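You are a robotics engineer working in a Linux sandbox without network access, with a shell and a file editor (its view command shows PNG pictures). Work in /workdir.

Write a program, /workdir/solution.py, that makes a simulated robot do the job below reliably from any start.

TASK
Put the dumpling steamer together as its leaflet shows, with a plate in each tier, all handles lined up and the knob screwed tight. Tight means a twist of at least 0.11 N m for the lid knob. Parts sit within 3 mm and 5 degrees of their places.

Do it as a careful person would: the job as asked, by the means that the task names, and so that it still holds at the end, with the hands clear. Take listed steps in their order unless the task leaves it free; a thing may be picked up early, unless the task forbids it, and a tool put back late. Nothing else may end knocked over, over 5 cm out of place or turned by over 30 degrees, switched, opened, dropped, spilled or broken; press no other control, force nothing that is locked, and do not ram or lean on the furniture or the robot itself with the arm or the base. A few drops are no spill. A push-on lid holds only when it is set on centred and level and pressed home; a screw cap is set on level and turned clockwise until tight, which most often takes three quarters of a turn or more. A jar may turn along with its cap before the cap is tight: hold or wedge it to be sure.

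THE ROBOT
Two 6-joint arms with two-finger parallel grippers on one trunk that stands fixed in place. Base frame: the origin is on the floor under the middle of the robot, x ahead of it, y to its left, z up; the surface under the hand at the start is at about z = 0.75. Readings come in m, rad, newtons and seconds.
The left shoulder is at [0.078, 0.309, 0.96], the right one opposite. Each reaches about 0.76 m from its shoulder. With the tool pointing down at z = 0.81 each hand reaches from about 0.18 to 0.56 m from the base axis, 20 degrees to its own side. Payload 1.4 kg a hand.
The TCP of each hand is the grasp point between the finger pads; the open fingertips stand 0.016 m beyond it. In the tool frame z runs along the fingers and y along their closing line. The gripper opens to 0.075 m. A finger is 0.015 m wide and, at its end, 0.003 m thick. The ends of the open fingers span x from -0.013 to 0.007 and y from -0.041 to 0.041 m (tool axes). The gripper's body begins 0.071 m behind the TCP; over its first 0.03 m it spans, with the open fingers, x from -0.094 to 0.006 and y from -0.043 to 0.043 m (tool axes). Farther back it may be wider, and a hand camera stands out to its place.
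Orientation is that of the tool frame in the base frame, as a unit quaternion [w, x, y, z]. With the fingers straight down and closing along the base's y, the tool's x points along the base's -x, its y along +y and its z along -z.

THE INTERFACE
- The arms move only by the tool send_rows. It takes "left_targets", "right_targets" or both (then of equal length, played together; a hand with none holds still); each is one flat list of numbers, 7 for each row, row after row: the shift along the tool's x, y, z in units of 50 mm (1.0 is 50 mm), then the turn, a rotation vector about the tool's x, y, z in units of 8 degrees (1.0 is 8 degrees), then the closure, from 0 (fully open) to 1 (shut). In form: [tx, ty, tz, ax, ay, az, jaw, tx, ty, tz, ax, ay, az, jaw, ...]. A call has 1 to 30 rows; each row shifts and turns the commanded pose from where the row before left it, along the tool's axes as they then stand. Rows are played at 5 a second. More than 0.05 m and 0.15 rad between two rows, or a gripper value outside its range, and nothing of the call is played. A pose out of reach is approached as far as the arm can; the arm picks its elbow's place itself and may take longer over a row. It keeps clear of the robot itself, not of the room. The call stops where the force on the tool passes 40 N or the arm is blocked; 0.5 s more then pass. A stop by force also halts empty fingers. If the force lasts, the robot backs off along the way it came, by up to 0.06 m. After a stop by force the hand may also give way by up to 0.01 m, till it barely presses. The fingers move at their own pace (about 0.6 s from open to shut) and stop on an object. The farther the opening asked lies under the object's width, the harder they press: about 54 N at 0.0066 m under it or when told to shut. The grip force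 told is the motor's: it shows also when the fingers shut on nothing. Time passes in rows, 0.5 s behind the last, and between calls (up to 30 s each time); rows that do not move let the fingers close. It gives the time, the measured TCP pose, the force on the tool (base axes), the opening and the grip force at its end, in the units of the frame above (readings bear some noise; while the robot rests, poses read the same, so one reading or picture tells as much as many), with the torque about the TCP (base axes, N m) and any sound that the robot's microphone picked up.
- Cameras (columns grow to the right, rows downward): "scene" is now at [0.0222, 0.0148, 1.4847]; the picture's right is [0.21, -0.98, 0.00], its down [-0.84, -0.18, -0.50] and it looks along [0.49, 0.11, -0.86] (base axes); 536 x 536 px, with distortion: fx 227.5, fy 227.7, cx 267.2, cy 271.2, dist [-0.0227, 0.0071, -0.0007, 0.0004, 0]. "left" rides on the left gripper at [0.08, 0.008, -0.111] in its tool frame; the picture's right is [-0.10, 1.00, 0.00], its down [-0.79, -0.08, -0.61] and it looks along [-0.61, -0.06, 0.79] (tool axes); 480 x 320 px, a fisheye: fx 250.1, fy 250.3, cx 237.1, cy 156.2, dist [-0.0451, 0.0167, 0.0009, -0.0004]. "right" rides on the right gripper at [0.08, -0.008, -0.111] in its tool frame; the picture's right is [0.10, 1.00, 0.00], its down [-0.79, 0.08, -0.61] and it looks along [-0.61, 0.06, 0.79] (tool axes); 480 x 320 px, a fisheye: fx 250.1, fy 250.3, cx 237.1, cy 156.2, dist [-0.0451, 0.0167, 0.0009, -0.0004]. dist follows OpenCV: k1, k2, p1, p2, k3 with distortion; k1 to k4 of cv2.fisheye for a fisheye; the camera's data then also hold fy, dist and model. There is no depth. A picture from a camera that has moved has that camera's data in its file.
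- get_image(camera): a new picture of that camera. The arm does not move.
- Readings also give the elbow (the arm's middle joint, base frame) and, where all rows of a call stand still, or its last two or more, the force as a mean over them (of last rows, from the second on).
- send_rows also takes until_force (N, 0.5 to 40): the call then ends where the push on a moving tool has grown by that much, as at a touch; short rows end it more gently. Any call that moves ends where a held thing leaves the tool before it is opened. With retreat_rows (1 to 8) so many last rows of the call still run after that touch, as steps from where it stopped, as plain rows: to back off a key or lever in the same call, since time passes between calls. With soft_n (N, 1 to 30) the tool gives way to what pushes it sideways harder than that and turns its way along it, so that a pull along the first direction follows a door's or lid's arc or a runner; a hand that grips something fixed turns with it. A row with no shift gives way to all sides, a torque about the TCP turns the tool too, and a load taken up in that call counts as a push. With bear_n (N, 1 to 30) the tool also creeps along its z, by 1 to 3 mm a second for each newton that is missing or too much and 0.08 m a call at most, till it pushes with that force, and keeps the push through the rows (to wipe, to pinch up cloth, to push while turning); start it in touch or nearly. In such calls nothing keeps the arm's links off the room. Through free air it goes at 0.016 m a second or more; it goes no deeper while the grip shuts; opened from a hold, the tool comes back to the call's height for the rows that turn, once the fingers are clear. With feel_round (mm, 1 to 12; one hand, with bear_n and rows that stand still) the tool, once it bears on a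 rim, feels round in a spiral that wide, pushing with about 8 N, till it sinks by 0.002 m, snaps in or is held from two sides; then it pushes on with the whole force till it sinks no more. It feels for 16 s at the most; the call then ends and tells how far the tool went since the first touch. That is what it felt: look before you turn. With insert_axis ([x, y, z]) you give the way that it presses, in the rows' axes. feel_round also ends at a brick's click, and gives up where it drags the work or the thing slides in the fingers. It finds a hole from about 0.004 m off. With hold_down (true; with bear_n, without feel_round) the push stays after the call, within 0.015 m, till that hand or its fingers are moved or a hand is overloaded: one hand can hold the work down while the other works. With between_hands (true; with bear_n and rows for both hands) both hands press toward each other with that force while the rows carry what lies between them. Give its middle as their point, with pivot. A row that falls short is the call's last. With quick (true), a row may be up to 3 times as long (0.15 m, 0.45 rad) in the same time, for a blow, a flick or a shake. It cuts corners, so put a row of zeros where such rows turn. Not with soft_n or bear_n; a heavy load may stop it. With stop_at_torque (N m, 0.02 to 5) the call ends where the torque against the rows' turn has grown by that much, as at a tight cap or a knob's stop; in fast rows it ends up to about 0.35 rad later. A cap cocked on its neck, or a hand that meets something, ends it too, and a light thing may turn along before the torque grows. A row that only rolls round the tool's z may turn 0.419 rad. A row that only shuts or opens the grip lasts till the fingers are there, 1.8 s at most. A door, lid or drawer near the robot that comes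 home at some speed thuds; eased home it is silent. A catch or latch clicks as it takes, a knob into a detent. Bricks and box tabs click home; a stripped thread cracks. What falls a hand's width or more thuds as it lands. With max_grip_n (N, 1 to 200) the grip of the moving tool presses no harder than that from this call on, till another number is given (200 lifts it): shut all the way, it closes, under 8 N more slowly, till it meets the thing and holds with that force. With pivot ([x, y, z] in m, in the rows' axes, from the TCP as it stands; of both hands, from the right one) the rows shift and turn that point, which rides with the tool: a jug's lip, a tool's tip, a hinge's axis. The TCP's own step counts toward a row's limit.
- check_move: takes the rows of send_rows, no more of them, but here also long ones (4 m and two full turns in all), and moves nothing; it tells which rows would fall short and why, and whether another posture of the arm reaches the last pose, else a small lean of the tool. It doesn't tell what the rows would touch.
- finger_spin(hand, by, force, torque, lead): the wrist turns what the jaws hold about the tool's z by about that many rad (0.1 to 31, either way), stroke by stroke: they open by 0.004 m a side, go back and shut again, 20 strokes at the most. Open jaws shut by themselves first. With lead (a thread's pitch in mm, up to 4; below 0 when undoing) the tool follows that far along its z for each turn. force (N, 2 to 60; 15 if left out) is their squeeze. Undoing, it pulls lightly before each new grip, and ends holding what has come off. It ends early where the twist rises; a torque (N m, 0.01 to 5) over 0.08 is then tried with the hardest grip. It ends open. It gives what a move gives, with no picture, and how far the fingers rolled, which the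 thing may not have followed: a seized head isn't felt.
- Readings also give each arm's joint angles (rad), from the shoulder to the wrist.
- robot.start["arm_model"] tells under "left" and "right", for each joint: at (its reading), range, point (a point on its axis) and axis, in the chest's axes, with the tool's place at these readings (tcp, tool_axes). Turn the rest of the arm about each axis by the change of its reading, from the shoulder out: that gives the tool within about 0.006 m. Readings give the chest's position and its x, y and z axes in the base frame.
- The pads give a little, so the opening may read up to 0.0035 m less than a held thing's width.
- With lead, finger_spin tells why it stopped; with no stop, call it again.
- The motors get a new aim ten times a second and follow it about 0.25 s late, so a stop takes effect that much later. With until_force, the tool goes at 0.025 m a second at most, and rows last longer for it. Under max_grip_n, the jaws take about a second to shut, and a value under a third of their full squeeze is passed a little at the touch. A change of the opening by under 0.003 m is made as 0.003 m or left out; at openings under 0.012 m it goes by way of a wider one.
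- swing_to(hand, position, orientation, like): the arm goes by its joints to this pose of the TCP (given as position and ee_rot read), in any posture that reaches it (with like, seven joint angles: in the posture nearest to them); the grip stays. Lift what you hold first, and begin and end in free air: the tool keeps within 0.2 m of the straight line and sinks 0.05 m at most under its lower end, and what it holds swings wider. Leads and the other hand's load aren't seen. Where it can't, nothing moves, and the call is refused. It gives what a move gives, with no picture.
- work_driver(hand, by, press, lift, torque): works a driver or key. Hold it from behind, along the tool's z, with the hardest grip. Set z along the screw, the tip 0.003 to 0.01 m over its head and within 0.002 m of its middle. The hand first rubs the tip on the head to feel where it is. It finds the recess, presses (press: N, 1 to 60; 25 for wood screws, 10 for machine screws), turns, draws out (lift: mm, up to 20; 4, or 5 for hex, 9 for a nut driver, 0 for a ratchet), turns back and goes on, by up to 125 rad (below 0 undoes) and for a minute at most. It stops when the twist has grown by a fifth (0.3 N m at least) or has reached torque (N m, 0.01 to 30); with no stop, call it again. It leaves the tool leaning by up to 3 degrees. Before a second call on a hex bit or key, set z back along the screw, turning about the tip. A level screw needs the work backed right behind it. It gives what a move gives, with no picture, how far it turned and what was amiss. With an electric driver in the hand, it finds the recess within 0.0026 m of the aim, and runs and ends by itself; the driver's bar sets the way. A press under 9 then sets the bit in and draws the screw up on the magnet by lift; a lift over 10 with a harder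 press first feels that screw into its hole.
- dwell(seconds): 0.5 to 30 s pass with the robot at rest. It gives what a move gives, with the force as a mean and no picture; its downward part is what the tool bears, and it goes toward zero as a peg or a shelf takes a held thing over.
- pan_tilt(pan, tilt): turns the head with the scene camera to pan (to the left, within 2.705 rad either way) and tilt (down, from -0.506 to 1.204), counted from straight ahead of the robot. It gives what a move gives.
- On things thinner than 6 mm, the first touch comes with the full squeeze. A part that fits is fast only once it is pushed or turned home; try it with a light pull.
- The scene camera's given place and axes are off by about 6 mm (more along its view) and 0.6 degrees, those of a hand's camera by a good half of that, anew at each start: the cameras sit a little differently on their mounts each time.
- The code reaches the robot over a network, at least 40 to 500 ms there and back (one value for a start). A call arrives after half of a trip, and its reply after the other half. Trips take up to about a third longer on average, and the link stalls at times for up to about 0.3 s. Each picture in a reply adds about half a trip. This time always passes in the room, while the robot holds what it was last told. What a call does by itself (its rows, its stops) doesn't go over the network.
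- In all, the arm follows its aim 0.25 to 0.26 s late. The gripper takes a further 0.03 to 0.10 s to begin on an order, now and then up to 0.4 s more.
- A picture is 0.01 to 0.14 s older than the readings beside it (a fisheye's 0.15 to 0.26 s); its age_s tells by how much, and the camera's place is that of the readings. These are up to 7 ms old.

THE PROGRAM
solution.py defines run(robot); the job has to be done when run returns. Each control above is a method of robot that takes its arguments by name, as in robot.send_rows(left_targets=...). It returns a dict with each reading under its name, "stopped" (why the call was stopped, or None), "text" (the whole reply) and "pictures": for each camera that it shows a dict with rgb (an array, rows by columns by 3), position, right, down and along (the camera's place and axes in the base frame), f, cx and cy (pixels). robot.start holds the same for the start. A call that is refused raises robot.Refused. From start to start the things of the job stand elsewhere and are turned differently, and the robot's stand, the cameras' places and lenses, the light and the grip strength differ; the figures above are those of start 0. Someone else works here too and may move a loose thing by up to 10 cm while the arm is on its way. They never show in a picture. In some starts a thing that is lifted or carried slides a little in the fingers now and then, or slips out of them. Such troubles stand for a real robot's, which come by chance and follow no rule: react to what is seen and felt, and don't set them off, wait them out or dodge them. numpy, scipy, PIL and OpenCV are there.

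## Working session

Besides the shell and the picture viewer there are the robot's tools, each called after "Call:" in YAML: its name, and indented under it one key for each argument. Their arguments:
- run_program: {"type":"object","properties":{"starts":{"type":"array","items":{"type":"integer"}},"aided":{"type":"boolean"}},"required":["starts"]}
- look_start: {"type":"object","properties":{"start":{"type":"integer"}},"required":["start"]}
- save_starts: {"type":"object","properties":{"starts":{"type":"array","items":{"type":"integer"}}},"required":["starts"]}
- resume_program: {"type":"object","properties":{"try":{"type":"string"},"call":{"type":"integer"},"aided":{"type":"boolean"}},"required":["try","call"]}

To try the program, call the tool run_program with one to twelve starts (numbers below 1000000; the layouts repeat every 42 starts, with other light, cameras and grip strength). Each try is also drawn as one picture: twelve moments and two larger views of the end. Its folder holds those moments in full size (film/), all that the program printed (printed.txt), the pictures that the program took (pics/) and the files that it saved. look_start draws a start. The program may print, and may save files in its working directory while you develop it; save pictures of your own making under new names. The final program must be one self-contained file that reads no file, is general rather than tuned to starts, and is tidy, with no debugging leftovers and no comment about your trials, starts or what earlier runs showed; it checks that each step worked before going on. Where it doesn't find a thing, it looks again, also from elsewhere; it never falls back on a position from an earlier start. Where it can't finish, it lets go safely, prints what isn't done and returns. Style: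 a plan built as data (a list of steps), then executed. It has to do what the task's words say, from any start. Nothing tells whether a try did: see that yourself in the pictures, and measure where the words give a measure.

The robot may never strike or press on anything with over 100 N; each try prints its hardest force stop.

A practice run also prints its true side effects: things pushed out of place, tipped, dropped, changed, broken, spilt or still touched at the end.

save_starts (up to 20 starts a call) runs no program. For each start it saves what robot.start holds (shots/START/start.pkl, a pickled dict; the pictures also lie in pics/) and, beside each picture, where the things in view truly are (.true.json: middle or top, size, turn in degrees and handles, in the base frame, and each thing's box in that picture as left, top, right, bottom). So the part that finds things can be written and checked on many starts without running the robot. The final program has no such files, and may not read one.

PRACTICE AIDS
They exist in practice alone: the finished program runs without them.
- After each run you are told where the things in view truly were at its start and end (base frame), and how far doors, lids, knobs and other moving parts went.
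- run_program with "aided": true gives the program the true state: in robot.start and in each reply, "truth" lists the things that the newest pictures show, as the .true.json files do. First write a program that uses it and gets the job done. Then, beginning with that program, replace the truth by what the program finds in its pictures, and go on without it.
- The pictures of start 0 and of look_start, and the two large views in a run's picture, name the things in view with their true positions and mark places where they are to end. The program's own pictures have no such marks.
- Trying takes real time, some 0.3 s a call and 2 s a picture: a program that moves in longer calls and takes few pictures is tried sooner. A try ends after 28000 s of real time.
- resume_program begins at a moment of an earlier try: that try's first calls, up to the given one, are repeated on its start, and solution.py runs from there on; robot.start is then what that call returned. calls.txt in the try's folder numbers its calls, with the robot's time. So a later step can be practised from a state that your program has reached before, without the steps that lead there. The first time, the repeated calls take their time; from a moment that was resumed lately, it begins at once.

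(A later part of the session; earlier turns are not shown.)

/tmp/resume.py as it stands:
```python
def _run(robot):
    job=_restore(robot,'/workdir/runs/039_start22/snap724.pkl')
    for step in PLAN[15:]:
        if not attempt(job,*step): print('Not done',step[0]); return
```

```bash
cd /workdir; cat src/b_shapes.py src/d_scene.py; cat dev/z_debug.py | head -120
```

```text
# ---------------------------------------------------------------- the parts

@dataclass
class Shape:
    """A part about the middle of its underside: z is its axis, x runs through its handles."""
    radius: float
    height: float
    solid: list                                  # rings that it fills: inner and outer radius, from, to
    rings: list = field(default_factory=list)    # visible circles: radius, height, half thickness, weight
    walls: list = field(default_factory=list)    # tubes: radius, from, to
    discs: list = field(default_factory=list)    # flat rings: inner radius, outer radius, height
    blacks: list = field(default_factory=list)   # convex black bodies, as points
    steels: list = field(default_factory=list)   # convex bright bodies that only hide others
    lines: list = field(default_factory=list)    # borders of black faces, as chains of points
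    handle_z: float = 0.

    @cached_property
    def surface(self):
        points = [lathe([(outer, low), (outer, high)], 24 if outer > 20 else 8) for _, outer, low, high in self.solid]
        if self.handle_z:
            points += [rounded_box((side * 86, 0, self.handle_z / MM), (8, 18, 5), 0)[::26] for side in (1, -1)]
        return np.vstack(points)

    @cached_property
    def pieces(self):
        """Convex bodies that together cover the part."""
        bodies = self.blacks + self.steels
        for inner, outer, low, high in self.solid:
            corners = lathe(itertools.product((inner, outer), (low, high)), 24).reshape(4, 24, 3)
            bodies += [corners[:, [k - 1, k]].reshape(-1, 3) for k in range(24)] if inner else [corners[2:].reshape(-1, 3)]
        return bodies

    def distance(self, points):
        """How far points in the part's frame lie outside it; below zero they lie within."""
        x, y, z = np.moveaxis(points / MM, -1, 0)
        r = np.hypot(x, y)
        boxes = [(np.maximum(inner - r, r - outer) if inner else r - outer, np.maximum(low - z, z - high))
                 for inner, outer, low, high in self.solid]
        if self.handle_z:
            boxes.append((np.abs(np.abs(x) - 83) - 11, np.abs(y) - 18, np.abs(z - self.handle_z / MM) - 5))
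        return np.min([np.linalg.norm(np.maximum(box, 0), axis=0) + np.minimum(np.max(box, 0), 0) for box in boxes], 0) * MM


def handles(z):
    return dict(handle_z=z * MM,
                blacks=[rounded_box((side * 85.9, 0, z), (8.1, 17.7, 5), 3.4) for side in (1, -1)],
                steels=[rounded_box((side * 75.5, 0, z), (4.5, 12, 2.5), .3) for side in (1, -1)])


SHAPES = {
    'pot': Shape(72 * MM, 70 * MM, [(69, 72, 0, 70), (0, 72, 0, 3)],
                 rings=[(71, 69.6, .85, 1), (72, 1.8, 0, .4)],
                 walls=[(71, 0, 67)], discs=[(0, 70, 2)], **handles(55.1)),
    'tier': Shape(72 * MM, 52 * MM, [(69, 72, 10, 52), (61, 68, 0, 13)],
                  rings=[(71, 51.7, .85, 1), (61.8, 12.9, 0, .6), (69.2, 13.8, 0, .4), (71.8, 9.4, 0, .4), (61.8, 0, 0, .5)],
                  walls=[(71, 11, 49), (65, 1, 11)], discs=[(63, 71, 12)], **handles(39.4)),
    'lid': Shape(72 * MM, 44 * MM, [(0, 72, 10, 17), (0, 68, 0, 10), (0, 62, 0, 23), (0, 48, 0, 28), (0, 30, 0, 32), (0, 3, 0, 44)],
                 rings=[(72, 11.9, 0, 1)],
                 walls=[(66.5, 1, 10)], discs=[(0, 71, 11), (0, 60, 18), (0, 45, 24), (0, 25, 29)], **handles(15.1)),
    'plate': Shape(67 * MM, 25 * MM, [(0, 67, 0, 3), (0, 8, 0, 25)],
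                   rings=[(67, 2.6, 0, 1), (62.2, 2, 0, .5)], discs=[(0, 66, 1)],
                   blacks=[lathe([(8.1, 20.6), (8.1, 25.1)]), lathe([(6.8, 4), (6.8, 20.6)])]),
    'knob': Shape(16 * MM, 24 * MM, [(0, 16, 15, 24), (0, 11, 0, 15)],
                  blacks=[lathe([(15.4, 14.7), (15.4, 22.15), (14.2, 23.75)]), lathe([(10.75, .25), (10.75, 14.7)])]),
}

# The border of an open finger as its hand's camera sees it, in the tool's frame.
FINGER_BORDER = np.array([(-41, 38.2, -31), (-29.8, 38.3, -13.3), (-15.6, 37.3, 1.9), (-3.6, 37.4, 15.6),
                          (4.9, 37.9, 16.7), (6, 40.2, 16.9), (5.9, 45.2, -9.8), (6.2, 50, -22.8), (5.6, 60.9, -47)]) * MM
SHAPES['fingers'] = Shape(0, 0, [], lines=[FINGER_BORDER, FINGER_BORDER[::-1] * [1, -1, 1]])

# Sections of a finger from its tip back: z, x from, x to, thickness (mm).
FINGER = [(16.5, -4, 6, 3), (2, -16, 6, 5.5), (-10, -27, 6, 8), (-23, -36, 6, 12.5), (-47, -52, 6, 24), (-71, -62, 6, 26)]
BODY = rounded_box((-44, 0, -86), (50, 45, 15), 0)
RACK = rounded_box((0, 0, -70), (6, 45, 10), 0)
WRIST = np.array([-44, 0, -166]) * MM
OPEN = 75 * MM


def finger_pieces(opening):
    for side in (1, -1):
        for piece in (FINGER[:3], FINGER[2:5], FINGER[4:]):
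            yield np.array([(x, side * (opening / 2 / MM + y), z)
                            for z, x0, x1, thick in piece for x in (x0, x1) for y in (0, thick)]) * MM


@dataclass(eq=False)
class Part:
    kind: str
    T: np.ndarray

    @property
    def shape(self):
        return SHAPES[self.kind]

    @property
    def p(self):
        return self.T[:3, 3]

    @property
    def middle(self):
        return apply(self.T, UP * .75 * self.shape.height)

    @property
    def bottom(self):
        return apply(self.T, self.shape.surface)[:, 2].min()

    def if_at(self, T, planner, *arguments):
        """What a planner would find for this part if it lay at T."""
        before, self.T = self.T, T
        found = planner(self, *arguments)
        self.T = before
        return found


ON_SIDE, ON_RIM, ON_HEAD = 71 * DEG, 97 * DEG, np.pi    # how far the knob's axis leans when it does not stand upright


def resting(kind, p, yaw, turn):
    """The frame of a part that is tipped by `turn`, then swung by `yaw`, and rests at p."""
    part = Part(kind, level(p, yaw) @ frame(R=rot(turn)))
    return shifted(part.T, p - np.array([*part.middle[:2], part.bottom]))


# ---------------------------------------------------------------- finding the parts in a whole picture

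TABLE = .75
BOARD = 8 * MM
CELL = 2.5 * MM
GRID = np.stack(np.meshgrid(np.arange(.05, .86, CELL), np.arange(-.56, .86, CELL), indexing='ij'), -1)
FIXED = np.full(6, 1e-6)


def spread_of(shift, lift, tilt, yaw):
    """How far a part may lie from where it is believed: mm sideways, mm up or down, degrees, degrees."""
    return np.array([shift * MM, shift * MM, lift * MM, tilt * DEG, tilt * DEG, yaw * DEG]) + 1e-6


def from_above(view, image, z):
    """The image as a map of the level plane at height z."""
    return sample(image, view.project(np.dstack([GRID, np.full(GRID.shape[:2], z)])))


def wall_in(view):
    """The y at which the table ends against the wall on its right; a centimetre of shadow lies before the bright wall."""
    x, y = np.meshgrid(np.arange(.5, .8, .01), np.arange(-.4, -.62, -CELL))
    shade = np.median(np.log(sample(view.grey, view.project(np.dstack([x, y, 0 * x + TABLE]))) + 10), 1)
    return y[8 + np.argmax(np.convolve(shade, np.sign(np.arange(8, -9, -1)), 'valid')), 0] + .01


def darkness(view):
    """How much darker small spots are than their surroundings, from 0 to 1."""
    size = 2 * int(.034 * view.f[0] / (view.T[2, 3] - TABLE)) + 1
    ground = cv2.morphologyEx(view.grey, cv2.MORPH_CLOSE, cv2.getStructuringElement(cv2.MORPH_ELLIPSE, (size, size)))
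    return np.clip(((ground - view.grey) / (ground + 5) - .2) / .3, 0, 1) * view.open


def colourless(view):
    """A map of where the view shows nothing coloured: the kit, its boards and the table are all grey."""
    colour = np.log(from_above(view, cv2.GaussianBlur(np.float32(view.rgb), (0, 0), 2), TABLE) + 10)
    colour -= colour.mean(2, keepdims=True)
    shown = from_above(view, view.open, TABLE) > 0
    return np.linalg.norm(colour - np.median(colour[shown], 0), axis=2) < .16


def proposals(view, kind, z, count):
    """Frames at which a part of this kind may stand with its underside at height z, the likeliest first."""
    shape = SHAPES[kind]

    def at(image, offset):
        return np.roll(image, -np.round(offset[:2] / CELL).astype(int), (0, 1))

    dark = from_above(view, darkness(view), z + (shape.handle_z or .7 * shape.height))
    yaw = np.zeros(dark.shape)
    if kind == 'knob':
        shade = np.log(from_above(view, view.grey, z + .7 * shape.height) + 5)
        inside = np.max([at(shade, d) for d in np.vstack([ring(.009, 0, 8), ring(.004, 0, 4)])], 0)
        score = np.percentile([at(shade, d) for d in ring(.026, 0, 16)], 25, 0) - inside
        score = score * (cv2.blur(dark, (5, 5)) > .3)
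    else:
        radius, height = np.array(shape.rings[0][:2]) * MM
        slope = np.dstack(np.gradient(np.log(from_above(view, view.grey, z + height) + 20)))
        slope *= from_above(view, view.open, z + height)[..., None]
        score = 0
        for d in ring(1, 0, 36):
            edge = np.clip((np.abs(slope @ d[:2]) - .7 * np.abs(slope @ [-d[1], d[0]])) / .04, 0, 1)
            edge = cv2.GaussianBlur(edge, (0, 0), 1.3) - .6 * cv2.blur(edge, (15, 15))
            score = score + at(edge, d * radius) / 24
        dark = cv2.GaussianBlur(dark, (0, 0), 1.7)
        if shape.handle_z:
            yaws = np.arange(0, 2 * np.pi, 4 * DEG)
            pairs = np.array([.65 * at(dark, heading(a) * .086) + .35 * at(dark, heading(a) * -.086) for a in yaws])
            dark, yaw = pairs.max(0) - .7 * pairs.mean(0), yaws[pairs.argmax(0)]
        score = score + .7 * dark
    score = np.float32(score * colourless(view))
    peaks = np.argwhere((score >= cv2.dilate(score, np.ones((15, 15)))) & (score > .1)
                        & (GRID[..., 0] > .13) & (GRID[..., 0] < .78))
    peaks = peaks[np.argsort(-score[tuple(peaks.T)])][:count]
    return [level([*GRID[i, j], z], yaw[i, j]) for i, j in peaks]


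def settle(view, parts, sigma, around=()):
    """Fits parts that stand as one to a view whose camera stays as it is. Returns the fit's quality."""
    loose, view.sigma = view.sigma, FIXED
    refine([view], [(parts, sigma)], (3, 2, 1.5, 1, 1), around)
    view.sigma = loose
    return quality(support(view, parts, around).sum(0))


def candidates(view, kind, around=(), z=TABLE + BOARD / 2):
    """(quality, part) for the places where this kind of part may lie, level or leaning; the best first."""
    found = []
    for T in proposals(view, kind, z, 9):
        fits = []
        for lean in [np.zeros(3), *ring(6 * DEG, 0, 4)][:1 if kind == 'pot' else 5]:
            part = Part(kind, turned(T, lean, Part(kind, T).middle))
            fits.append((settle(view, [part], spread_of(8, 3, 2.5, 8), around) - .03 * lean.any(), part))
            if fits[0][0] < .2:
                break
        found.append(max(fits, key=lambda fit: fit[0]))
    return sorted(found, key=lambda fit: -fit[0])


def fresh(view, kind, known):
    """The candidates on the table that lie beside the known parts."""
    return [fit for fit in candidates(view, kind, known) if all(apart(fit[1].T, part.T) > .11 for part in known if part.kind != 'knob')]


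def best_turn(views, part, around):
    """The part's frame, turned about its axis till its handles meet those in the pictures."""
    def score(angle):
        found, due = sum(support(view, [Part(part.kind, part.T @ level((0, 0, 0), angle))], around, 1.5)[0, 1] for view in views)
        return found / (due + 10) - abs(angle) / 4

    return part.T @ level((0, 0, 0), max(np.arange(-30, 31, 1.5) * DEG, key=score))


def best_set(options, wanted, gap=.11):
    """One candidate for each wanted kind, none overlapping another, with the highest quality in all."""
    least = .38
    choices = []
    for kind in sorted(set(wanted)):
        good = [fit for fit in options[kind] if fit[0] > least][:wanted.count(kind) + 3]
        choices.append([c for n in range(wanted.count(kind) + 1) for c in itertools.combinations(good, n)])
    sets = [()]
    for choice in choices:
        sets = [have + more for have in sets for more in choice
                if all(a is b or apart(a[1].T, b[1].T) > gap for a in have + more for b in more)]
    return [part for _, part in max(sets, key=lambda fits: sum(q - least for q, _ in fits))]


def knob_places(view, around):
    """Black spots of the knob's size that belong to none of the parts around, the likeliest first."""
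    taken = [apply(part.T, body.mean(0)) for part in around for body in part.shape.blacks]
    taken = view.project(np.array(taken).reshape(-1, 3))
    knobs = [Part('knob', T) for T in proposals(view, 'knob', TABLE + BOARD / 2, 30) if .185 < T[0, 3] < .72 and -.46 < T[1, 3] < .72]
    least = .02 * view.f[0] / (view.T[2, 3] - TABLE)
    return [knob for knob in knobs if np.all(np.linalg.norm(taken - view.project(knob.middle), axis=1) > least)
            and not hidden(knob.middle[None], view.T[:3, 3], around).any()]


def knob_poses(view, knob, around):
    """(quality, frame) of the knob's best fit for each way that it may rest; the view's camera stays as it is."""
    camera, fits = view.T, []
    for lean, yaw in [(0, 0), (ON_HEAD, 0)] + list(itertools.product((ON_SIDE, ON_RIM), np.arange(0, 360, 30) * DEG)):
        guess = Part('knob', resting('knob', [*knob.middle[:2], TABLE + BOARD / 2], yaw, [0, lean, 0]))
        fits.append((locate(view, [guess], spread_of(10, 3, .5, 12), around, 10 * DEG), guess.T))
        view.T = camera
    return fits


# ======== development hooks
import sys, pickle, os, time, traceback
np.set_printoptions(precision=1, suppress=True, linewidth=200, floatmode='fixed')
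_KIND={'steamer pot':'pot','steamer tier':'tier','steamer lid':'lid','perforated plate':'plate','lid knob':'knob'}
class _D: truth=[]; t=0; n=0; calls=0; pic=0; job=None; f=None; last={}
def note(*a):
    if _D.f is None: _D.f=open('trace.txt','w')
    print(f'{_D.t:6.1f} c{_D.calls}',*a,file=_D.f,flush=True)
def _who(n=2,m=3):
    f=sys._getframe(n); out=[]
    while f and len(out)<m:
        if not f.f_code.co_name.startswith(('_','<')): out.append(f.f_code.co_name)
        f=f.f_back
    return '<'.join(out)
def _true(part):
    c=apply(part.T,UP*part.shape.height/2)
    ts=[t for t in _D.truth if _KIND.get(t['name'])==part.kind]
    return min(ts,key=lambda t:np.linalg.norm(t['centre']-c)) if ts else None
def _err(part):
    t=_true(part)
    if not t: return ''
    c=apply(part.T,UP*part.shape.height/2)
    return f"{part.kind} err {(c-t['centre'])/MM} yaw {wrap(yaw_of(part.T)-t['yaw']*DEG,np.pi)/DEG if part.shape.handle_z else 0:.1f} tilt {tilt_of(part.T)/DEG:.1f}/{t['tilt']}"
def _rel(a,b):
    ta,tb=_true(a),_true(b)
    if not ta or not tb: return ''
    return f"TRUE {a.kind}-{b.kind} {(np.array(ta['centre'])-tb['centre'])/MM-UP*(a.shape.height-b.shape.height)/2/MM} yaw {wrap((ta['yaw']-tb['yaw'])*DEG,np.pi)/DEG:.0f} tilt {ta['tilt']} EST {(apply(a.T,UP*a.shape.height/2)-UP*a.shape.height/2-b.p)/MM} yaw {wrap(yaw_of(a.T)-yaw_of(b.T),np.pi)/DEG:.1f} tilt {tilt_of(a.T)/DEG:.1f}"
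def _draw(view,parts,around=(),sc=2,im=None):
    if im is None:
        im=cv2.resize((255*(view.rgb[...,::-1]/255.)**.8).astype(np.uint8),None,fx=sc,fy=sc,interpolation=cv2.INTER_CUBIC)
    m=cv2.resize(view.open,None,fx=sc,fy=sc,interpolation=cv2.INTER_NEAREST); im[cv2.Canny(m*255,50,100)>0]=(255,128,0)
    for e in edges_of(view,parts,around):
        if not len(e.pixels): continue
        o,b=e.match(.8)
        for q,a,bb in zip(e.pixels,e.along,b):
            q=(q+.5)*sc-.5; cv2.line(im,tuple(((q-a*sc*.6)*16).astype(int)),tuple(((q+a*sc*.6)*16).astype(int)),(0,255,0) if bb>.4 else (0,0,255),1,cv2.LINE_AA,4)
    return im
def _save(view,im,tag):
    os.makedirs('fits',exist_ok=True)
    im=np.ascontiguousarray(im[::-1,::-1]) if view.fisheye else im.copy()
    cv2.putText(im,f'{_D.pic} {tag}',(5,22),0,.7,(0,255,255),2); cv2.imwrite(f'fits/{_D.pic:03d}.jpg',im,[1,85])
_locate=locate
def locate(view,parts,sigma,around=(),reach=9*DEG,leans=()):
    t0=time.process_time(); rel=inverse(view.T)@parts[-1].T
    case=dict(T=view.T,pivot=view.pivot,vsigma=view.sigma,open=np.packbits(view.open),parts=[(p.kind,p.T) for p in parts],sigma=sigma,around=[(p.kind,p.T) for p in around],reach=reach,leans=leans,pic=_D.pic,who=_who(),truth=_D.truth)
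    h=_D.job.hands.get(_D.cam); case.update(read=h.read,mount=h.mount,side=h.side)
    q=_locate(view,parts,sigma,around,reach,leans)
    d,a=gap(rel,inverse(view.T)@parts[-1].T)
    s=support(view,parts,around).sum(0)
    case.update(q=q,T2=view.T,parts2=[p.T for p in parts]); pickle.dump(case,open('cases.pkl','ab'))
    note(f'  pic{_D.pic} {_who()} q {q:.2f} ({s[0,1]:.0f}+{s[1,1]:.0f}) moved {d/MM:.1f} {a/DEG:.1f} {_err(parts[-1]) if "find_load" not in _who() else parts[-1].kind} [{time.process_time()-t0:.1f}s]')
    view._im=_draw(view,parts,around,im=getattr(view,'_im',None)); _save(view,view._im,f'{_who()} {q:.2f}')
    return q
def _wrap(cls,name,after):
    f=getattr(cls,name)
    def _g(self,*a,**k):
        r=f(self,*a,**k); after(self,r,*a,**k); return r
    setattr(cls,name,_g)
def _after_trust(h,r,view):
    b=h.error_at(h.read); s=f'    bias {b[0]/MM} {b[1]/DEG}'
    if h.load and _D.job.stack: s+=' '+_rel(h.load,_D.job.stack[0] if h.load.kind!='knob' else _D.job.stack[-1])
    note(s)
_wrap(Hand,'trust',_after_trust)
def _after_load(h,r,view):
    g=inverse(h.grip); note(f'    in hand {g[:3,3]/MM} z {g[:3,2]*57.3} w {h.width/MM:.1f}')
_wrap(Hand,'find_load',_after_load)
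def _after_move(h,r,way,**k):
    e=(h.read-h.aim)[:3,3]/MM; s=''
    if h.load and _D.job.stack and apart(h.load.T,_D.job.stack[0].T)<.03: s=_rel(h.load,_D.job.stack[0] if h.load.kind!='knob' else _D.job.stack[-1])
    note(f'{h.side} {_who(3,2)} n{len(way)} to {(h.T[:3,3]/MM).round().astype(int)} off {e} {gap(h.read,h.aim)[1]/DEG:.1f} F {np.array(h.reading("contact_force"))} Tz {h.reading("ft_torque")[2]:.2f} {s}')
_wrap(Hand,'move',_after_move)
_wrap(Hand,'set_jaws',lambda h,r,o,*a,**k:note(f'{h.side} jaws {o/MM:.0f} -> {h.width/MM:.1f} {h.reading("grip_force")}'))
_wrap(Hand,'calibrate',lambda h,r:note(f'{h.side} mount {r} {(h.mount-MOUNT[h.side])[:3,3]/MM}'))
def _after_survey(j,r,*a):
    note('SURVEY stack',len(j.stack),_err(j.stack[0]) if j.stack else '')
    if not j.stack or len(j.stack)==1 or j.failures:
        for p in j.loose: note('   ',(p.p/MM).round().astype(int),_err(p) or p.kind)
    pickle.dump(dict(calls=_D.calls,pic=_D.pic,T=j.scene.T,stack=[(p.kind,p.T) for p in j.stack],loose=[(p.kind,p.T) for p in j.loose],on_table=j.on_table,truth=_D.truth,head_bias=j.head_bias,hands={s:(h.mount,h.errors) for s,h in j.hands.items()}),open('surveys.pkl','ab'))
    _save(j.scene,_draw(j.scene,j.stack+j.loose),'survey')
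_wrap(Job,'survey',_after_survey)
def _after_plan(j,w):
    T=w.part.T@w.grip; G=w.goal@w.grip
    note(f'PLAN {w.part.kind} {w.side} final {w.final} cost {w.cost:.1f} from {(w.part.p/MM).round()} to {(w.goal[:3,3]/MM).round()} tilt {np.arccos(-T[2,2])/DEG:.0f} yaw {np.arctan2(-T[0,1],T[1,1])/DEG:.0f} -> {np.arctan2(-G[0,1],G[1,1])/DEG:.0f}')
_pick=Job.pick
def _pick2(self,w): _after_plan(self,w); return _pick(self,w)
Job.pick=_pick2
_poses=knob_poses
def knob_poses(view,knob,around):
    global locate
    l=locate; locate=_locate; r=_poses(view,knob,around); locate=l
    b=max(r,key=lambda f:f[0]); note(f'  pic{_D.pic} POSES',' '.join(f'{q*100:.0f}' for q,_ in r),_err(Part('knob',b[1])))
    T=view.T; p=Part('knob',b[1]); _locate(view,[p],spread_of(1,1,.5,2),around,10*DEG); _save(view,_draw(view,[p]),'poses'); view.T=T
    return r
_wrap(Job,'misfit',lambda j,r,p:note(f'    misfit {_who(3,2)} {r:.2f} {_rel(p,j.handled[-1])}'))
_wrap(Job,'__init__',lambda j,r,*a:setattr(_D,'job',j))
def _stack_truth(j):
    ts=[t for t in _D.truth if t['name'] in _KIND]; pot=[t for t in ts if 'pot' in t['name']] 
    if not pot: return ''
    pot=pot[0]; c=np.array(pot['centre'])
    on=sorted([t for t in ts if np.linalg.norm((t['centre']-c)[:2])<.02 and t is not pot and 'plate' not in t['name']],key=lambda t:t['foot_top_z'][0])
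    return ' '.join(f"{_KIND[t['name']][0]}({(t['centre'][0]-c[0])*1e3:.0f},{(t['centre'][1]-c[1])*1e3:.0f};{wrap(t['yaw']-pot['yaw'],180):.0f})" for t in on)+f" pot {pot['centre'][:2]} {pot['yaw']}"
def _after_read(j,views,*a):
    pot=j.stack[0]
    note('    STACK est',' '.join(f"{p.kind[0]}({(p.p-pot.p)[0]/MM:.1f},{(p.p-pot.p)[1]/MM:.1f};{twist_of(p,pot)/DEG:.1f})" for p in j.handled[1:]),'TRUE',_stack_truth(j))
    for k,view in enumerate(views): _D.pic-=1-k; _save(view,_draw(view,j.handled),'read_stack'); _D.pic+=1-k
_wrap(Job,'read_stack',_after_read)
def _knob_truth():
    k=[t for t in _D.truth if t['name']=='lid knob']; l=[t for t in _D.truth if t['name']=='steamer lid']
    return f"TRUE knob z {(k[0]['centre'][2]-l[0]['centre'][2])*1e3+10:.0f} rel yaw {(k[0]['yaw']-l[0]['yaw'])%360:.0f} lid {l[0]['centre']} yaw {l[0]['yaw']} tilt {l[0]['tilt']}" if k and l else ''
_wrap(Job,'read_knob',lambda j,r,*a:note(f'KNOB {r/MM:.1f} screwed {j.screwed/DEG:.0f}',_knob_truth()))
_wrap(Job,'stroke',lambda j,r,*a:note(f'STROKE {r[0]/DEG:.0f} {r[1]}'))
_wrap(Job,'plan_stroke',lambda j,g:note('STROKEPLAN',len(g),np.arccos(-g[0,2,2])/DEG,np.arctan2(-g[[0,-1],0,1],g[[0,-1],1,1])/DEG))
_attempt=attempt
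def attempt(job,name,*a):
    note('STEP',name); r=_attempt(job,name,*a); note('DONE' if r else 'FAILED',name)
    _snap(job); return r
def _snap(job):
    import copy
```

```bash
cd /workdir; ls runs | tail -30; cat dev/s3.py; grep -n "STEP screw" runs/043_start28/trace.txt; awk '/STEP screw the knob/{f=1} f' runs/043_start28/trace.txt | head -110 | cut -c1-190
```

```text
039_start38
040_start22
041_start1
041_start11
041_start2
041_start3
041_start31
041_start37
042_start0
042_start10
042_start11
042_start12
042_start13
042_start4
042_start5
042_start8
043_start14
043_start17
043_start19
043_start25
043_start26
043_start27
043_start28
043_start30
043_start33
043_start35
043_start39
044_start68
045_start28
046_start28
import pickle,numpy as np,glob,sys
np.set_printoptions(precision=1,suppress=True,linewidth=200)
def load(p):
    C=[];f=open(p,'rb')
    try:
        while 1:C.append(pickle.load(f))
    except EOFError: return C
for d in sorted(sum([glob.glob(f'/workdir/runs/{r}*') for r in sys.argv[1:]],[])):
    try: C=load(d+'/calls.pkl')
    except Exception: continue
    prev=None; held=0; pt=None
    for i,(n,k,r,w) in enumerate(C):
        if 'right_position' not in r: continue
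        holding=abs(r['right_gripper_width']-.0355)<.002 and r['right_grip_force']>10
        p=np.array(r['right_position'])
        if holding and prev is not None:
            held+=r['time_s']-pt
            if 'right_targets' not in k and np.linalg.norm(p-prev)>.0012: print('   ',d.split('/')[-1],i+1,w,'right jumped',(p-prev)*1e3,r['stopped'] and r['stopped'][:80])
        prev=p if holding else None; pt=r['time_s']
        if r['stopped'] and 'limit' in r['stopped']: print('   ',d.split('/')[-1],i+1,w,r['stopped'][:100])
733: 790.9 c471 STEP screw the knob tight
 790.9 c471 STEP screw the knob tight
 792.5 c472 left jaws 75 -> 74.6 0.0
 794.5 c473 left travel<stand_by n1 to [ 246  186 1028] off [ 0.7 -0.4 -1.9] 0.5 F [1.0 0.4 1.2] Tz -0.04 
 798.0 c474 right travel<stand_by n1 to [ 357  -59 1031] off [2.5 0.4 1.1] 0.6 F [ 1.6  1.3 -1.2] Tz -0.12 
 798.0 c475   pic98 look<read_stack<inspect q 0.60 (356+129) moved 1.5 0.3 knob err [-3.1 -0.7 -1.4] yaw 0.0 tilt 0.0/0 [1.7s]
 798.0 c475     bias [2.9 8.6 0.0] [ 2.7  0.5 -1.7]
 798.0 c476   pic99 look<read_stack<inspect q 0.58 (289+135) moved 2.8 0.2 knob err [-3.1 -0.7 -1.4] yaw 0.0 tilt 0.0/0 [1.7s]
 798.0 c476     bias [-8.8  8.9  7.9] [ 0.8 -4.5  1.0]
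 798.0 c476     bias [1.3 7.9 1.7] [ 2.8  0.5 -1.5]
 798.0 c476     bias [-9.2  8.5  9.7] [ 0.7 -4.3  0.7]
 798.0 c476     STACK est t(1.3,-0.4;0.7) t(2.1,-0.7;0.5) t(2.0,-2.1;0.4) l(2.4,-3.2;-0.0) TRUE t(1,-1;0) t(2,-1;0) t(1,-3;1) l(2,-4;0) k(2,-4;-3) pot [0.426, 0.12] -90.0
 807.0 c477 right travel<hold n1 to [422 -26 953] off [-0.2 -1.5 -1.3] 0.3 F [ 0.2 -0.5  1.7] Tz -0.06 
 807.0 c478   pic100 look<hold<screw_knob q 0.48 (229+130) moved 8.6 2.1 knob err [-2.8 -1.4 -1.4] yaw 0.0 tilt 0.0/0 [1.5s]
 807.0 c478     bias [-12.6   3.9   9.4] [ 0.8 -5.6 -0.3]
 810.1 c479 right reach<hold n1 to [421  -3 948] off [-1.9  1.0  1.0] 0.3 F [ 1.1 -0.1  1.8] Tz -0.02 
 811.1 c480 right reach<hold n1 to [423  -4 948] off [0.6 0.3 0.3] 0.2 F [-3.0 -2.3  0.8] Tz 0.07 
 813.7 c481 right hold<screw_knob n2 to [424  21 938] off [ 1.1 -1.2  0.7] 0.0 F [-2.2 -0.9  0.3] Tz 0.01 
 813.7 c482   pic101 look<hold<screw_knob q 0.50 (208+128) moved 2.0 0.2 knob err [-2.8 -1.4 -1.4] yaw 0.0 tilt 0.0/0 [0.4s]
 813.7 c482     bias [-11.1   3.4   9.4] [ 1.6 -5.5 -0.3]
 815.3 c483 right reach<hold n1 to [424  22 935] off [-0.4 -0.6 -2.6] 0.3 F [ 0.2 -0.7 -0.2] Tz 0.07 
 816.3 c484 right reach<hold n1 to [423  22 939] off [-0.2  0.4  1.7] 0.4 F [ 0.4 -0.2 -1.6] Tz 0.05 
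 816.3 c485   pic102 look<hold<screw_knob q 0.49 (206+128) moved 0.5 0.2 knob err [-2.8 -1.4 -1.4] yaw 0.0 tilt 0.0/0 [0.4s]
 816.3 c485     bias [-10.6   3.1   9.1] [ 1.7 -5.4 -0.2]
 819.3 c486 right jaws 0 -> 35.6 35.6
 819.3 c486 STROKEPLAN 12 24.99999999999999 [ 30.0 -80.0]
 820.6 c487 left jaws 54 -> 53.8 0.0
 823.4 c488 left travel<approach_knob n1 to [ 421  127 1045] off [-2.0 -1.9  0.3] 0.3 F [-3.5  0.6 -2.3] Tz 0.03 
 823.4 c489   pic103 look<read_knob<approach_knob q 0.73 (47+52) moved 2.2 0.5 knob err [-3.8 -1.4 -1.4] yaw 0.0 tilt 0.0/0 [0.4s]
 823.4 c489     bias [-4.1 -0.2 -2.3] [ 2.2 -0.3 -1.3]
 823.4 c489     bias [-4.1 -0.1 -2.4] [ 2.2 -0.4 -1.4]
 823.4 c489 KNOB 34.5 screwed 0 TRUE knob z 36 rel yaw 358 lid [0.429, 0.116, 0.958] yaw -90.0 tilt 0
 825.2 c490 left reach<approach_knob n1 to [ 423  125 1023] off [-0.3 -0.2 -1.0] 0.1 F [-6.7  1.7 -5.1] Tz -0.03 
 825.2 c491   pic104 look<read_knob<approach_knob q 0.80 (47+52) moved 0.5 0.1 knob err [-3.8 -1.4 -1.5] yaw 0.0 tilt 0.0/0 [0.4s]
 825.2 c491     bias [-3.7 -0.2 -2.6] [ 2.2 -0.3 -1.5]
 825.2 c491     bias [-3.7 -0.1 -2.7] [ 2.1 -0.3 -1.6]
 825.2 c491 KNOB 34.3 screwed 0 TRUE knob z 36 rel yaw 358 lid [0.429, 0.116, 0.958] yaw -90.0 tilt 0
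 828.0 c492 left approach_knob<screw_knob n1 to [ 427  121 1001] off [2.6 1.2 1.9] 0.4 F [ 1.8 -0.2  0.6] Tz -0.05 
 828.0 c493   pic105 look<read_knob<approach_knob q 0.62 (48+49) moved 1.9 0.4 knob err [-3.8 -1.4 -1.7] yaw 0.0 tilt 0.0/0 [0.4s]
 828.0 c493     bias [-2.7  1.4 -3.0] [ 2.4 -0.3 -1.6]
 828.0 c493     bias [-2.7  1.3 -2.9] [ 2.6 -0.3 -1.7]
 828.0 c493 KNOB 34.5 screwed 0 TRUE knob z 36 rel yaw 358 lid [0.429, 0.116, 0.958] yaw -90.0 tilt 0
 831.7 c494 left approach_knob<screw_knob n6 to [420 116 998] off [-0.4 -0.7 -1.4] 0.4 F [ 1.1 -0.2  0.5] Tz 0.01 
 831.7 c495   pic106 look<read_knob<approach_knob q 0.57 (40+95) moved 0.2 1.0 knob err [-3.8 -1.4 -1.5] yaw 0.0 tilt 0.0/0 [0.3s]
 831.7 c495     bias [-3.5  1.8 -2.5] [ 2.9  0.1 -2.0]
 831.7 c495     bias [-3.3  1.6 -2.3] [ 3.0  0.3 -1.8]
 831.7 c495 KNOB 34.9 screwed 0 TRUE knob z 36 rel yaw 358 lid [0.429, 0.116, 0.958] yaw -90.0 tilt 0
 835.6 c496 left screw_knob<attempt n7 to [ 420  112 1001] off [-0.6  0.5  1.2] 0.1 F [-1.9  1.6 -1.5] Tz -0.02 
 835.6 c497   pic107 look<read_knob<screw_knob q 0.66 (46+85) moved 1.7 1.4 knob err [-3.8 -1.4 -1.1] yaw 0.0 tilt 0.0/0 [0.4s]
 835.6 c497     bias [-4.2  0.9 -0.6] [ 2.6  0.4 -2.5]
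 835.6 c497     bias [-4.3  0.9 -0.8] [ 2.7  0.2 -2.5]
 835.6 c497 KNOB 34.6 screwed 0 TRUE knob z 36 rel yaw 358 lid [0.429, 0.116, 0.958] yaw -90.0 tilt 0
 837.2 c498 left reach<stroke n1 to [ 420  110 1000] off [-0.8 -1.6  0.3] 0.3 F [-5.6  5.4 -4.8] Tz -0.06 
 838.2 c499 left reach<stroke n1 to [ 421  113 1000] off [1.0 1.4 0.4] 0.3 F [ 1.6 -1.1  0.5] Tz -0.03 
 840.2 c500 left jaws 0 -> 30.9 23.9
 846.6 c501 left stroke<screw_knob n11 to [425 121 999] off [1.1 1.0 1.2] 0.2 F [-2.8  0.3 -0.8] Tz 0.04 
 847.6 c502 left jaws 54 -> 53.8 0.1
 847.6 c502 STROKE 111 False
 853.1 c503 left screw_knob<attempt n12 to [421 112 997] off [ 0.3 -0.1 -2.1] 0.4 F [ 0.0  2.0 -0.3] Tz -0.05 
 853.1 c504   pic108 look<read_knob<screw_knob q 0.62 (45+86) moved 1.0 0.1 knob err [-2.8 -1.4 -1.4] yaw 0.0 tilt 0.0/0 [0.4s]
 853.1 c504     bias [-3.6  1.7 -0.7] [ 2.8  0.3 -2.7]
 853.1 c504     bias [-3.8  1.6 -1.0] [ 2.9  0.0 -2.7]
 853.1 c504 KNOB 34.2 screwed 111 TRUE knob z 36 rel yaw 247 lid [0.428, 0.116, 0.958] yaw -90.0 tilt 0
 854.7 c505 left reach<stroke n1 to [421 112 998] off [-0.5  0.0 -0.6] 0.3 F [ 2.8 -1.8  0.5] Tz 0.01 
 856.9 c506 left jaws 0 -> 30.9 24.0
 864.9 c507 left stroke<screw_knob n11 to [424 122 998] off [-0.3  2.1  1.1] 0.7 F [-1.6  1.5 -0.4] Tz 0.06 
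 865.9 c508 left jaws 54 -> 54.1 0.1
 865.9 c508 STROKE 110 False
 872.2 c509   TEXT ['stops so far: 1, the hardest at 153 N', 'stopped in row 24 (left hand): the force on the tool passed its limit at 153 N (the readings are from after the stop); the comma
 872.2 c509 TROUBLE the left hand stopped in row 24 (left hand): the force on the tool passed its limit at 153 N (the readings are from after the stop); the commanded pose is now the measure
 873.0 c510   TEXT ['stops so far: 1, the hardest at 153 N']
 873.0 c510 left jaws 54 -> 54.1 0.1
 874.8 c511   TEXT ['stops so far: 1, the hardest at 153 N']
 874.8 c511 left recover<attempt n1 to [ 410  102 1063] off [-1.3 -0.3 -2.7] 0.8 F [-2.3  1.8 -1.9] Tz -0.02 
 875.8 c512   TEXT ['stops so far: 1, the hardest at 153 N']
 875.8 c512 right jaws 55 -> 55.4 0.2
 877.6 c513   TEXT ['stops so far: 1, the hardest at 153 N']
 877.6 c513 right recover<attempt n1 to [432 -15 960] off [-0.4  0.3 -5.3] 0.8 F [2.2 0.6 0.2] Tz -0.01 
 878.6 c514   TEXT ['stops so far: 1, the hardest at 153 N']
 878.6 c514 left jaws 75 -> 74.9 0.1
 881.3 c515   TEXT ['stops so far: 1, the hardest at 153 N']
 881.3 c515 left travel<stand_by n1 to [ 246  186 1030] off [-0.4 -0.6  0.4] 0.2 F [ 1.1 -0.5  1.3] Tz 0.02 
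 882.3 c516   TEXT ['stops so far: 1, the hardest at 153 N']
 882.3 c516 right jaws 75 -> 74.9 0.1
 884.5 c517   TEXT ['stops so far: 1, the hardest at 153 N']
 884.5 c517 right travel<stand_by n1 to [ 352  -61 1033] off [-1.6 -1.4  2.7] 0.8 F [-0.3 -0.3 -0.6] Tz 0.04 
 884.5 c518   pic109 look<read_stack<inspect q 0.42 (363+129) moved 3.1 0.8 knob err [  7.2  -5.4 -13.8] yaw 0.0 tilt 0.0/13 [1.8s]
 884.5 c518     bias [-1.3  7.1  2.5] [ 3.5  0.4 -1.8]
 884.5 c519   pic110 look<read_stack<inspect q 0.36 (273+109) moved 48.0 4.7 knob err [  7.2  -5.4 -13.8] yaw 0.0 tilt 0.0/13 [1.8s]
 884.5 c519     bias [-17.9  -1.4  41.6] [ 4.8 -6.4 -0.3]
 884.5 c519     bias [-1.9  9.3  2.5] [ 3.1  0.3 -1.9]
 884.5 c519     bias [-16.0   0.8  47.3] [ 3.5 -5.4 -0.2]
 884.5 c519     STACK est t(0.4,-0.1;0.1) t(1.7,0.2;0.3) t(2.3,0.3;1.2) l(2.9,-2.9;4.5) TRUE t(1,0;0) t(2,1;1) t(8,2;-5) l(-5,-1;-10) k(-10,2;-53) pot [0.428, 0.118] -89.0
 893.7 c520   TEXT ['stops so far: 1, the hardest at 153 N']
 893.7 c520 right travel<hold n1 to [428 -21 953] off [ 1.8  1.0 -2.1] 0.7 F [-2.6 -0.5 -1.0] Tz -0.08 
 893.7 c521   pic111 look<hold<screw_knob q 0.30 (229+141) moved 9.9 1.2 knob err [  7.7  -5.2 -13.8] yaw 0.0 tilt 0.0/13 [1.6s]
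 893.7 c521     bias [-16.0  -4.3   8.6] [ 1.7 -4.6 -0.6]
 896.9 c522   TEXT ['stops so far: 1, the hardest at 153 N']
 896.9 c522 right reach<hold n1 to [425  -2 948] off [-0.7 -0.7  0.9] 0.5 F [-1.7 -1.6  1.1] Tz 0.02 
 899.5 c523   TEXT ['stops so far: 1, the hardest at 153 N']
 899.5 c523 right hold<screw_knob n2 to [424  20 936] off [-1.8 -4.7 -1.9] 1.3 F [-2.3 -4.2  1.3] Tz 0.15 
 899.5 c524   pic112 look<hold<screw_knob q 0.27 (208+132) moved 5.8 3.3 knob err [  7.7  -9.2 -12.8] yaw 0.0 tilt 0.0/12 [0.5s]
 899.5 c524     bias [-10.9  -0.7   9.1] [ 1.6 -5.3  2.5]
 901.1 c525   TEXT ['stops so far: 1, the hardest at 153 N']
 901.1 c525 right reach<hold n1 to [426  25 935] off [-0.1  0.4 -2.5] 0.3 F [ 1.6 -2.2  0.2] Tz 0.15 
 902.1 c526   TEXT ['stops so far: 1, the hardest at 153 N']
 902.1 c526 right reach<hold n1 to [425  25 935] off [-0.3 -0.1 -1.6] 0.6 F [ 3.0 -1.6 -1.2] Tz 0.08 
 903.1 c527   TEXT ['stops so far: 1, the hardest at 153 N']
 903.1 c527 right reach<hold n1 to [426  26 936] off [ 0.4  1.0 -0.6] 0.4 F [-0.3 -1.7 -0.9] Tz 0.04 
 904.1 c528   TEXT ['stops so far: 1, the hardest at 153 N']
 904.1 c528 right reach<hold n1 to [427  24 940] off [ 1.7 -0.5  2.5] 0.4 F [-5.9 -2.1 -0.1] Tz -0.06 
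```

```bash
cd /workdir; sed -n 120,200p dev/z_debug.py; cat dev/resume.sh dev/sm.sh build.sh; ls dev
```

```text
    import copy
    st=dict(calls=_D.calls,wall=Room.wall,job={k:v for k,v in job.__dict__.items() if k not in('robot','hands','scene','stack','loose','ghosts')},ghosts=[(p.kind,p.T) for p in job.ghosts],stack=[(p.kind,p.T) for p in job.stack],loose=[(p.kind,p.T) for p in job.loose],
        scene=(_D.scene_pic,job.scene.T),hands={s:{k:v for k,v in h.__dict__.items() if k not in('robot','load')} for s,h in job.hands.items()})
    pickle.dump(st,open(f'snap{_D.calls}.pkl','wb'))
def _restore(robot,path):
    st=pickle.load(open(path,'rb')); job=Job(robot); job.__dict__.update(st['job'])
    job.stack=[Part(*x) for x in st['stack']]; job.loose=[Part(*x) for x in st['loose']]; job.ghosts=[Part(*x) for x in st.get('ghosts',[])]
    _D.scene_pic=st['scene'][0]; job.scene=View(st['scene'][0]); job.scene.T=st['scene'][1]
    for s,h in job.hands.items(): h.__dict__.update(st['hands'][s])
    _D.calls=st['calls']; Room.wall=st.get('wall',Room.wall); return job
_init=Trouble.__init__
def _trouble(self,*a): note('TROUBLE',*a,_who()); _init(self,*a)
Trouble.__init__=_trouble
class _Robot:
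    def __init__(s,r): s.r=r; s.start=r.start; s.Refused=r.Refused; _D.truth=r.start.get('truth',[])
    def __getattr__(s,name):
        def _call(**k):
            rep=getattr(s.r,name)(**k); _D.calls+=1; _D.t=rep.get('time_s',_D.t); _D.truth=rep.get('truth',_D.truth)
            extra=[l for l in rep['text'].split('\n') if not l.startswith(('left_','right_','chest','head','time','left joints','right joints','taken'))]
            if extra: note('  TEXT',[e[:200] for e in extra])
            pickle.dump((name,k,{a:b for a,b in rep.items() if a not in('pictures','text')},_who(2,4)),open('calls.pkl','ab'))
            for c,p in rep.get('pictures',{}).items():
                _D.pic+=1; _D.cam=c; _D.scene_pic=p if c=='scene' else getattr(_D,'scene_pic',None); pickle.dump((_D.pic,c,p),open('pics.pkl','ab'))
            return rep
        return _call
_run=run
def run(robot):
    try: _run(_Robot(robot))
    except Exception: note(traceback.format_exc()); print(traceback.format_exc()[-600:])
    print('time',_D.t,'calls',_D.calls,'pics',_D.pic,'cpu',round(time.process_time()))
def _all_truth(j):
    ts=[t for t in _D.truth if t['name'] in _KIND]; pot=[t for t in ts if 'pot' in t['name']]
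    if not pot: return ''
    c=np.array(pot[0]['centre']); on=sorted([t for t in ts if np.linalg.norm((t['centre']-c)[:2])<.02 and t is not pot[0]],key=lambda t:t['foot_top_z'][0])
    return ' '.join(f"{_KIND[t['name']][0]}({(t['centre'][0]-c[0])*1e3:.0f},{(t['centre'][1]-c[1])*1e3:.0f})" for t in on)+f" pot {pot[0]['centre'][:2]}"
_centre=Job.centre
def _centre2(j,hand,*x):
    a=_all_truth(j); r=_centre(j,hand,*x); note('CENTRE',a,'->',_all_truth(j),'|',_stack_truth(j)); return r
_wrap(Hand,'creep',lambda h,r,p:note('  CREEP',p[:2]/MM,h.T[:2,3]/MM,_all_truth(_D.job)))
Job.centre=_centre2
#!/bin/bash
# usage: resume.sh RUN SNAP first_step_index [extra.py]  -> builds a dev solution that goes on from a snapshot
cd /workdir
cat > /tmp/resume.py <<EOT
def _run(robot):
    job=_restore(robot,'/workdir/runs/$1/snap$2.pkl')
    for step in PLAN[$3:]:
        if not attempt(job,*step): print('Not done',step[0]); return
EOT
shift; shift; shift
./build.sh dev /tmp/resume.py "$@"
#!/bin/bash
# short summary of runs
for r in "$@"; do for d in /workdir/runs/${r}*; do echo "== $(basename $d)"; grep "${G:-TROUBLE\|FAILED\|Error\|line [0-9]}" $d/trace.txt | grep -v 'torque grew' | cut -c1-${W:-190}; done; done
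#!/bin/bash
# usage: build.sh [dev [extra files]]
cd /workdir; cat src/[a-z]_*.py > solution.py
if [ "$1" = dev ]; then shift; cat dev/z_debug.py "$@" >> solution.py; fi
python -c "import ast;ast.parse(open('/workdir/solution.py').read())" && python -m pyflakes solution.py 2>/dev/null | head; wc -l solution.py
bias.py
bias2.py
crop.py
e1.py
e2.py
e3.py
e4.py
e4b.py
e5.py
e6.py
e7.py
e8.py
e9.py
e_mis.py
ed.py
end.py
fm.py
kin.py
kin0.py
lib0.py
lib1.py
mkset.py
mont.py
resume.sh
s1.py
s2.py
s3.py
sm.sh
tune.py
vis0.py
vt.py
x1.py
x2.py
x3.py
x4.py
x5.py
x6.py
x7.py
x8.py
y1.py
y2.py
y3.py
y4.py
y5.py
y6.py
y7.py
y8.py
z_debug.py
```

```bash
cd /workdir; cat > dev/s4.py <<'EOF'
import pickle,numpy as np,glob,sys
np.set_printoptions(precision=1,suppress=True,linewidth=200)
def load(p):
    C=[];f=open(p,'rb')
    try:
        while 1:C.append(pickle.load(f))
    except EOFError: return C
def stack(tr):
    pot=[t for t in tr if t['name']=='steamer pot']
    if not pot: return None
    c=np.array(pot[0]['centre'])
    on=[t for t in tr if t['name'] in('steamer tier','steamer lid','perforated plate') and np.linalg.norm((t['centre']-c)[:2])<.02]
    return {(t['name'][-4:].strip(),round((t['centre'][2]-.7)/.021)):t for t in on+pot}
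from collections import Counter
T=Counter();N=Counter()
for d in sorted(sum([glob.glob(f'/workdir/runs/{r}*') for r in sys.argv[1:]],[])):
    try: C=load(d+'/calls.pkl')
    except Exception: continue
    prev=None;ws=[];pt=0
    for i,(n,k,r,w) in enumerate(C):
        ws.append(w)
        if 'truth' not in r or n!='get_image': continue
        s=stack(r['truth'])
        if s is None: continue
        W=' '.join(ws)
        ph='stroke' if 'stroke' in W else 'align' if 'align' in W or 'hold' in W else 'fit' if 'fit_in' in W or 'centre' in W or 'release<add' in W else 'mount' if 'mount_knob' in W or 'approach_knob' in W else 'rest'
        T[ph]+=r.get('time_s',pt)-pt; pt=r.get('time_s',pt)
        if prev and ph!='fit':
            out=[]
            for key,t in s.items():
                if key in prev:
                    dy=(t['yaw']-prev[key]['yaw']+90)%180-90; dp=(np.array(t['centre'])-prev[key]['centre'])*1e3
                    if (abs(dy)>=3 or abs(dp[2])>1.5 or np.hypot(*dp[:2])>3.5) and (ph!='align' or abs(dp[2])>1.5 or abs(dy)>12): out.append(f'{key[0]}{key[1]} {dy:.0f} {dp}')
            if out: print(d.split('/')[-1],i+1,ph,'; '.join(out)[:200]); N[ph]+=1
        prev=s;ws=[]
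print(T,N)
EOF
python dev/s4.py 03 04 2>&1 | tail -90
```

```text
033_start16 504 stroke tier8 3 [1. 1. 0.]
033_start16 542 stroke tier8 -3 [ 0. -1.  0.]
033_start16 548 stroke tier8 4 [1. 0. 0.]
033_start16 574 stroke tier8 4 [ 2. -1.  0.]
033_start24 546 stroke tier8 -5 [-3.  5.  0.]; tier10 0 [-2.  6.  0.]; tier6 -5 [-3.  4.  0.]; lid12 2 [-5.  5.  0.]
037_start7 518 stroke tier8 -3 [ 0. -2.  0.]
037_start7 565 stroke tier8 5 [1. 1. 0.]
037_start7 613 align tier6 13 [-1.  1.  0.]
038_start22 23 rest tier9 0 [ 0. -1.  2.]
038_start22 25 rest tier9 0 [ 2.  1. -3.]
038_start22 29 rest tier9 0 [ -5.   0. -14.]
038_start22 60 rest tier9 0 [  0.  -2. -13.]
038_start22 86 rest tier9 0 [-2. -2.  2.]
038_start22 93 rest tier9 0 [  3.  -2. -12.]
038_start22 118 rest tier9 0 [ 1. -5. -6.]
038_start22 123 rest tier9 0 [ 3.  3. -6.]
038_start22 158 rest tier9 1 [  2.   5. -12.]
038_start22 191 rest tier9 0 [ -2.   2. -13.]
039_start22 559 stroke lid12 0 [2. 2. 3.]; pot4 3 [-3. -2.  0.]
039_start22 793 align tier8 14 [-8. -3.  0.]; tier10 14 [-8. -3.  0.]; tier6 14 [-8. -4.  0.]; lid12 13 [-7. -3.  0.]
039_start29 709 stroke tier8 -3 [ 1. -2.  0.]
039_start32 632 stroke tier8 -3 [ 0. -2.  0.]
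040_start22 126 align lid12 -16 [3. 1. 0.]
040_start22 143 align lid12 17 [-1.  2.  0.]
041_start2 539 stroke tier8 3 [1. 2. 0.]
041_start2 572 stroke tier8 -6 [-1.  0.  0.]
041_start3 567 stroke tier8 -3 [1. 1. 0.]
041_start31 566 stroke tier8 -3 [-1.  0.  0.]
041_start37 509 stroke tier8 5 [0. 2. 0.]
043_start27 544 stroke tier8 -3 [ 2. -2.  0.]
043_start28 547 rest lid13 -3 [-3. -1.  0.]
043_start30 497 stroke tier8 3 [ 0. -2.  0.]
043_start30 511 stroke tier8 -4 [0. 1. 0.]
043_start30 518 stroke tier8 3 [ 0. -2.  0.]
Counter({'mount': 0, 'rest': 0, 'fit': 0, 'align': 0, 'stroke': 0}) Counter({'stroke': 19, 'rest': 11, 'align': 4})
```

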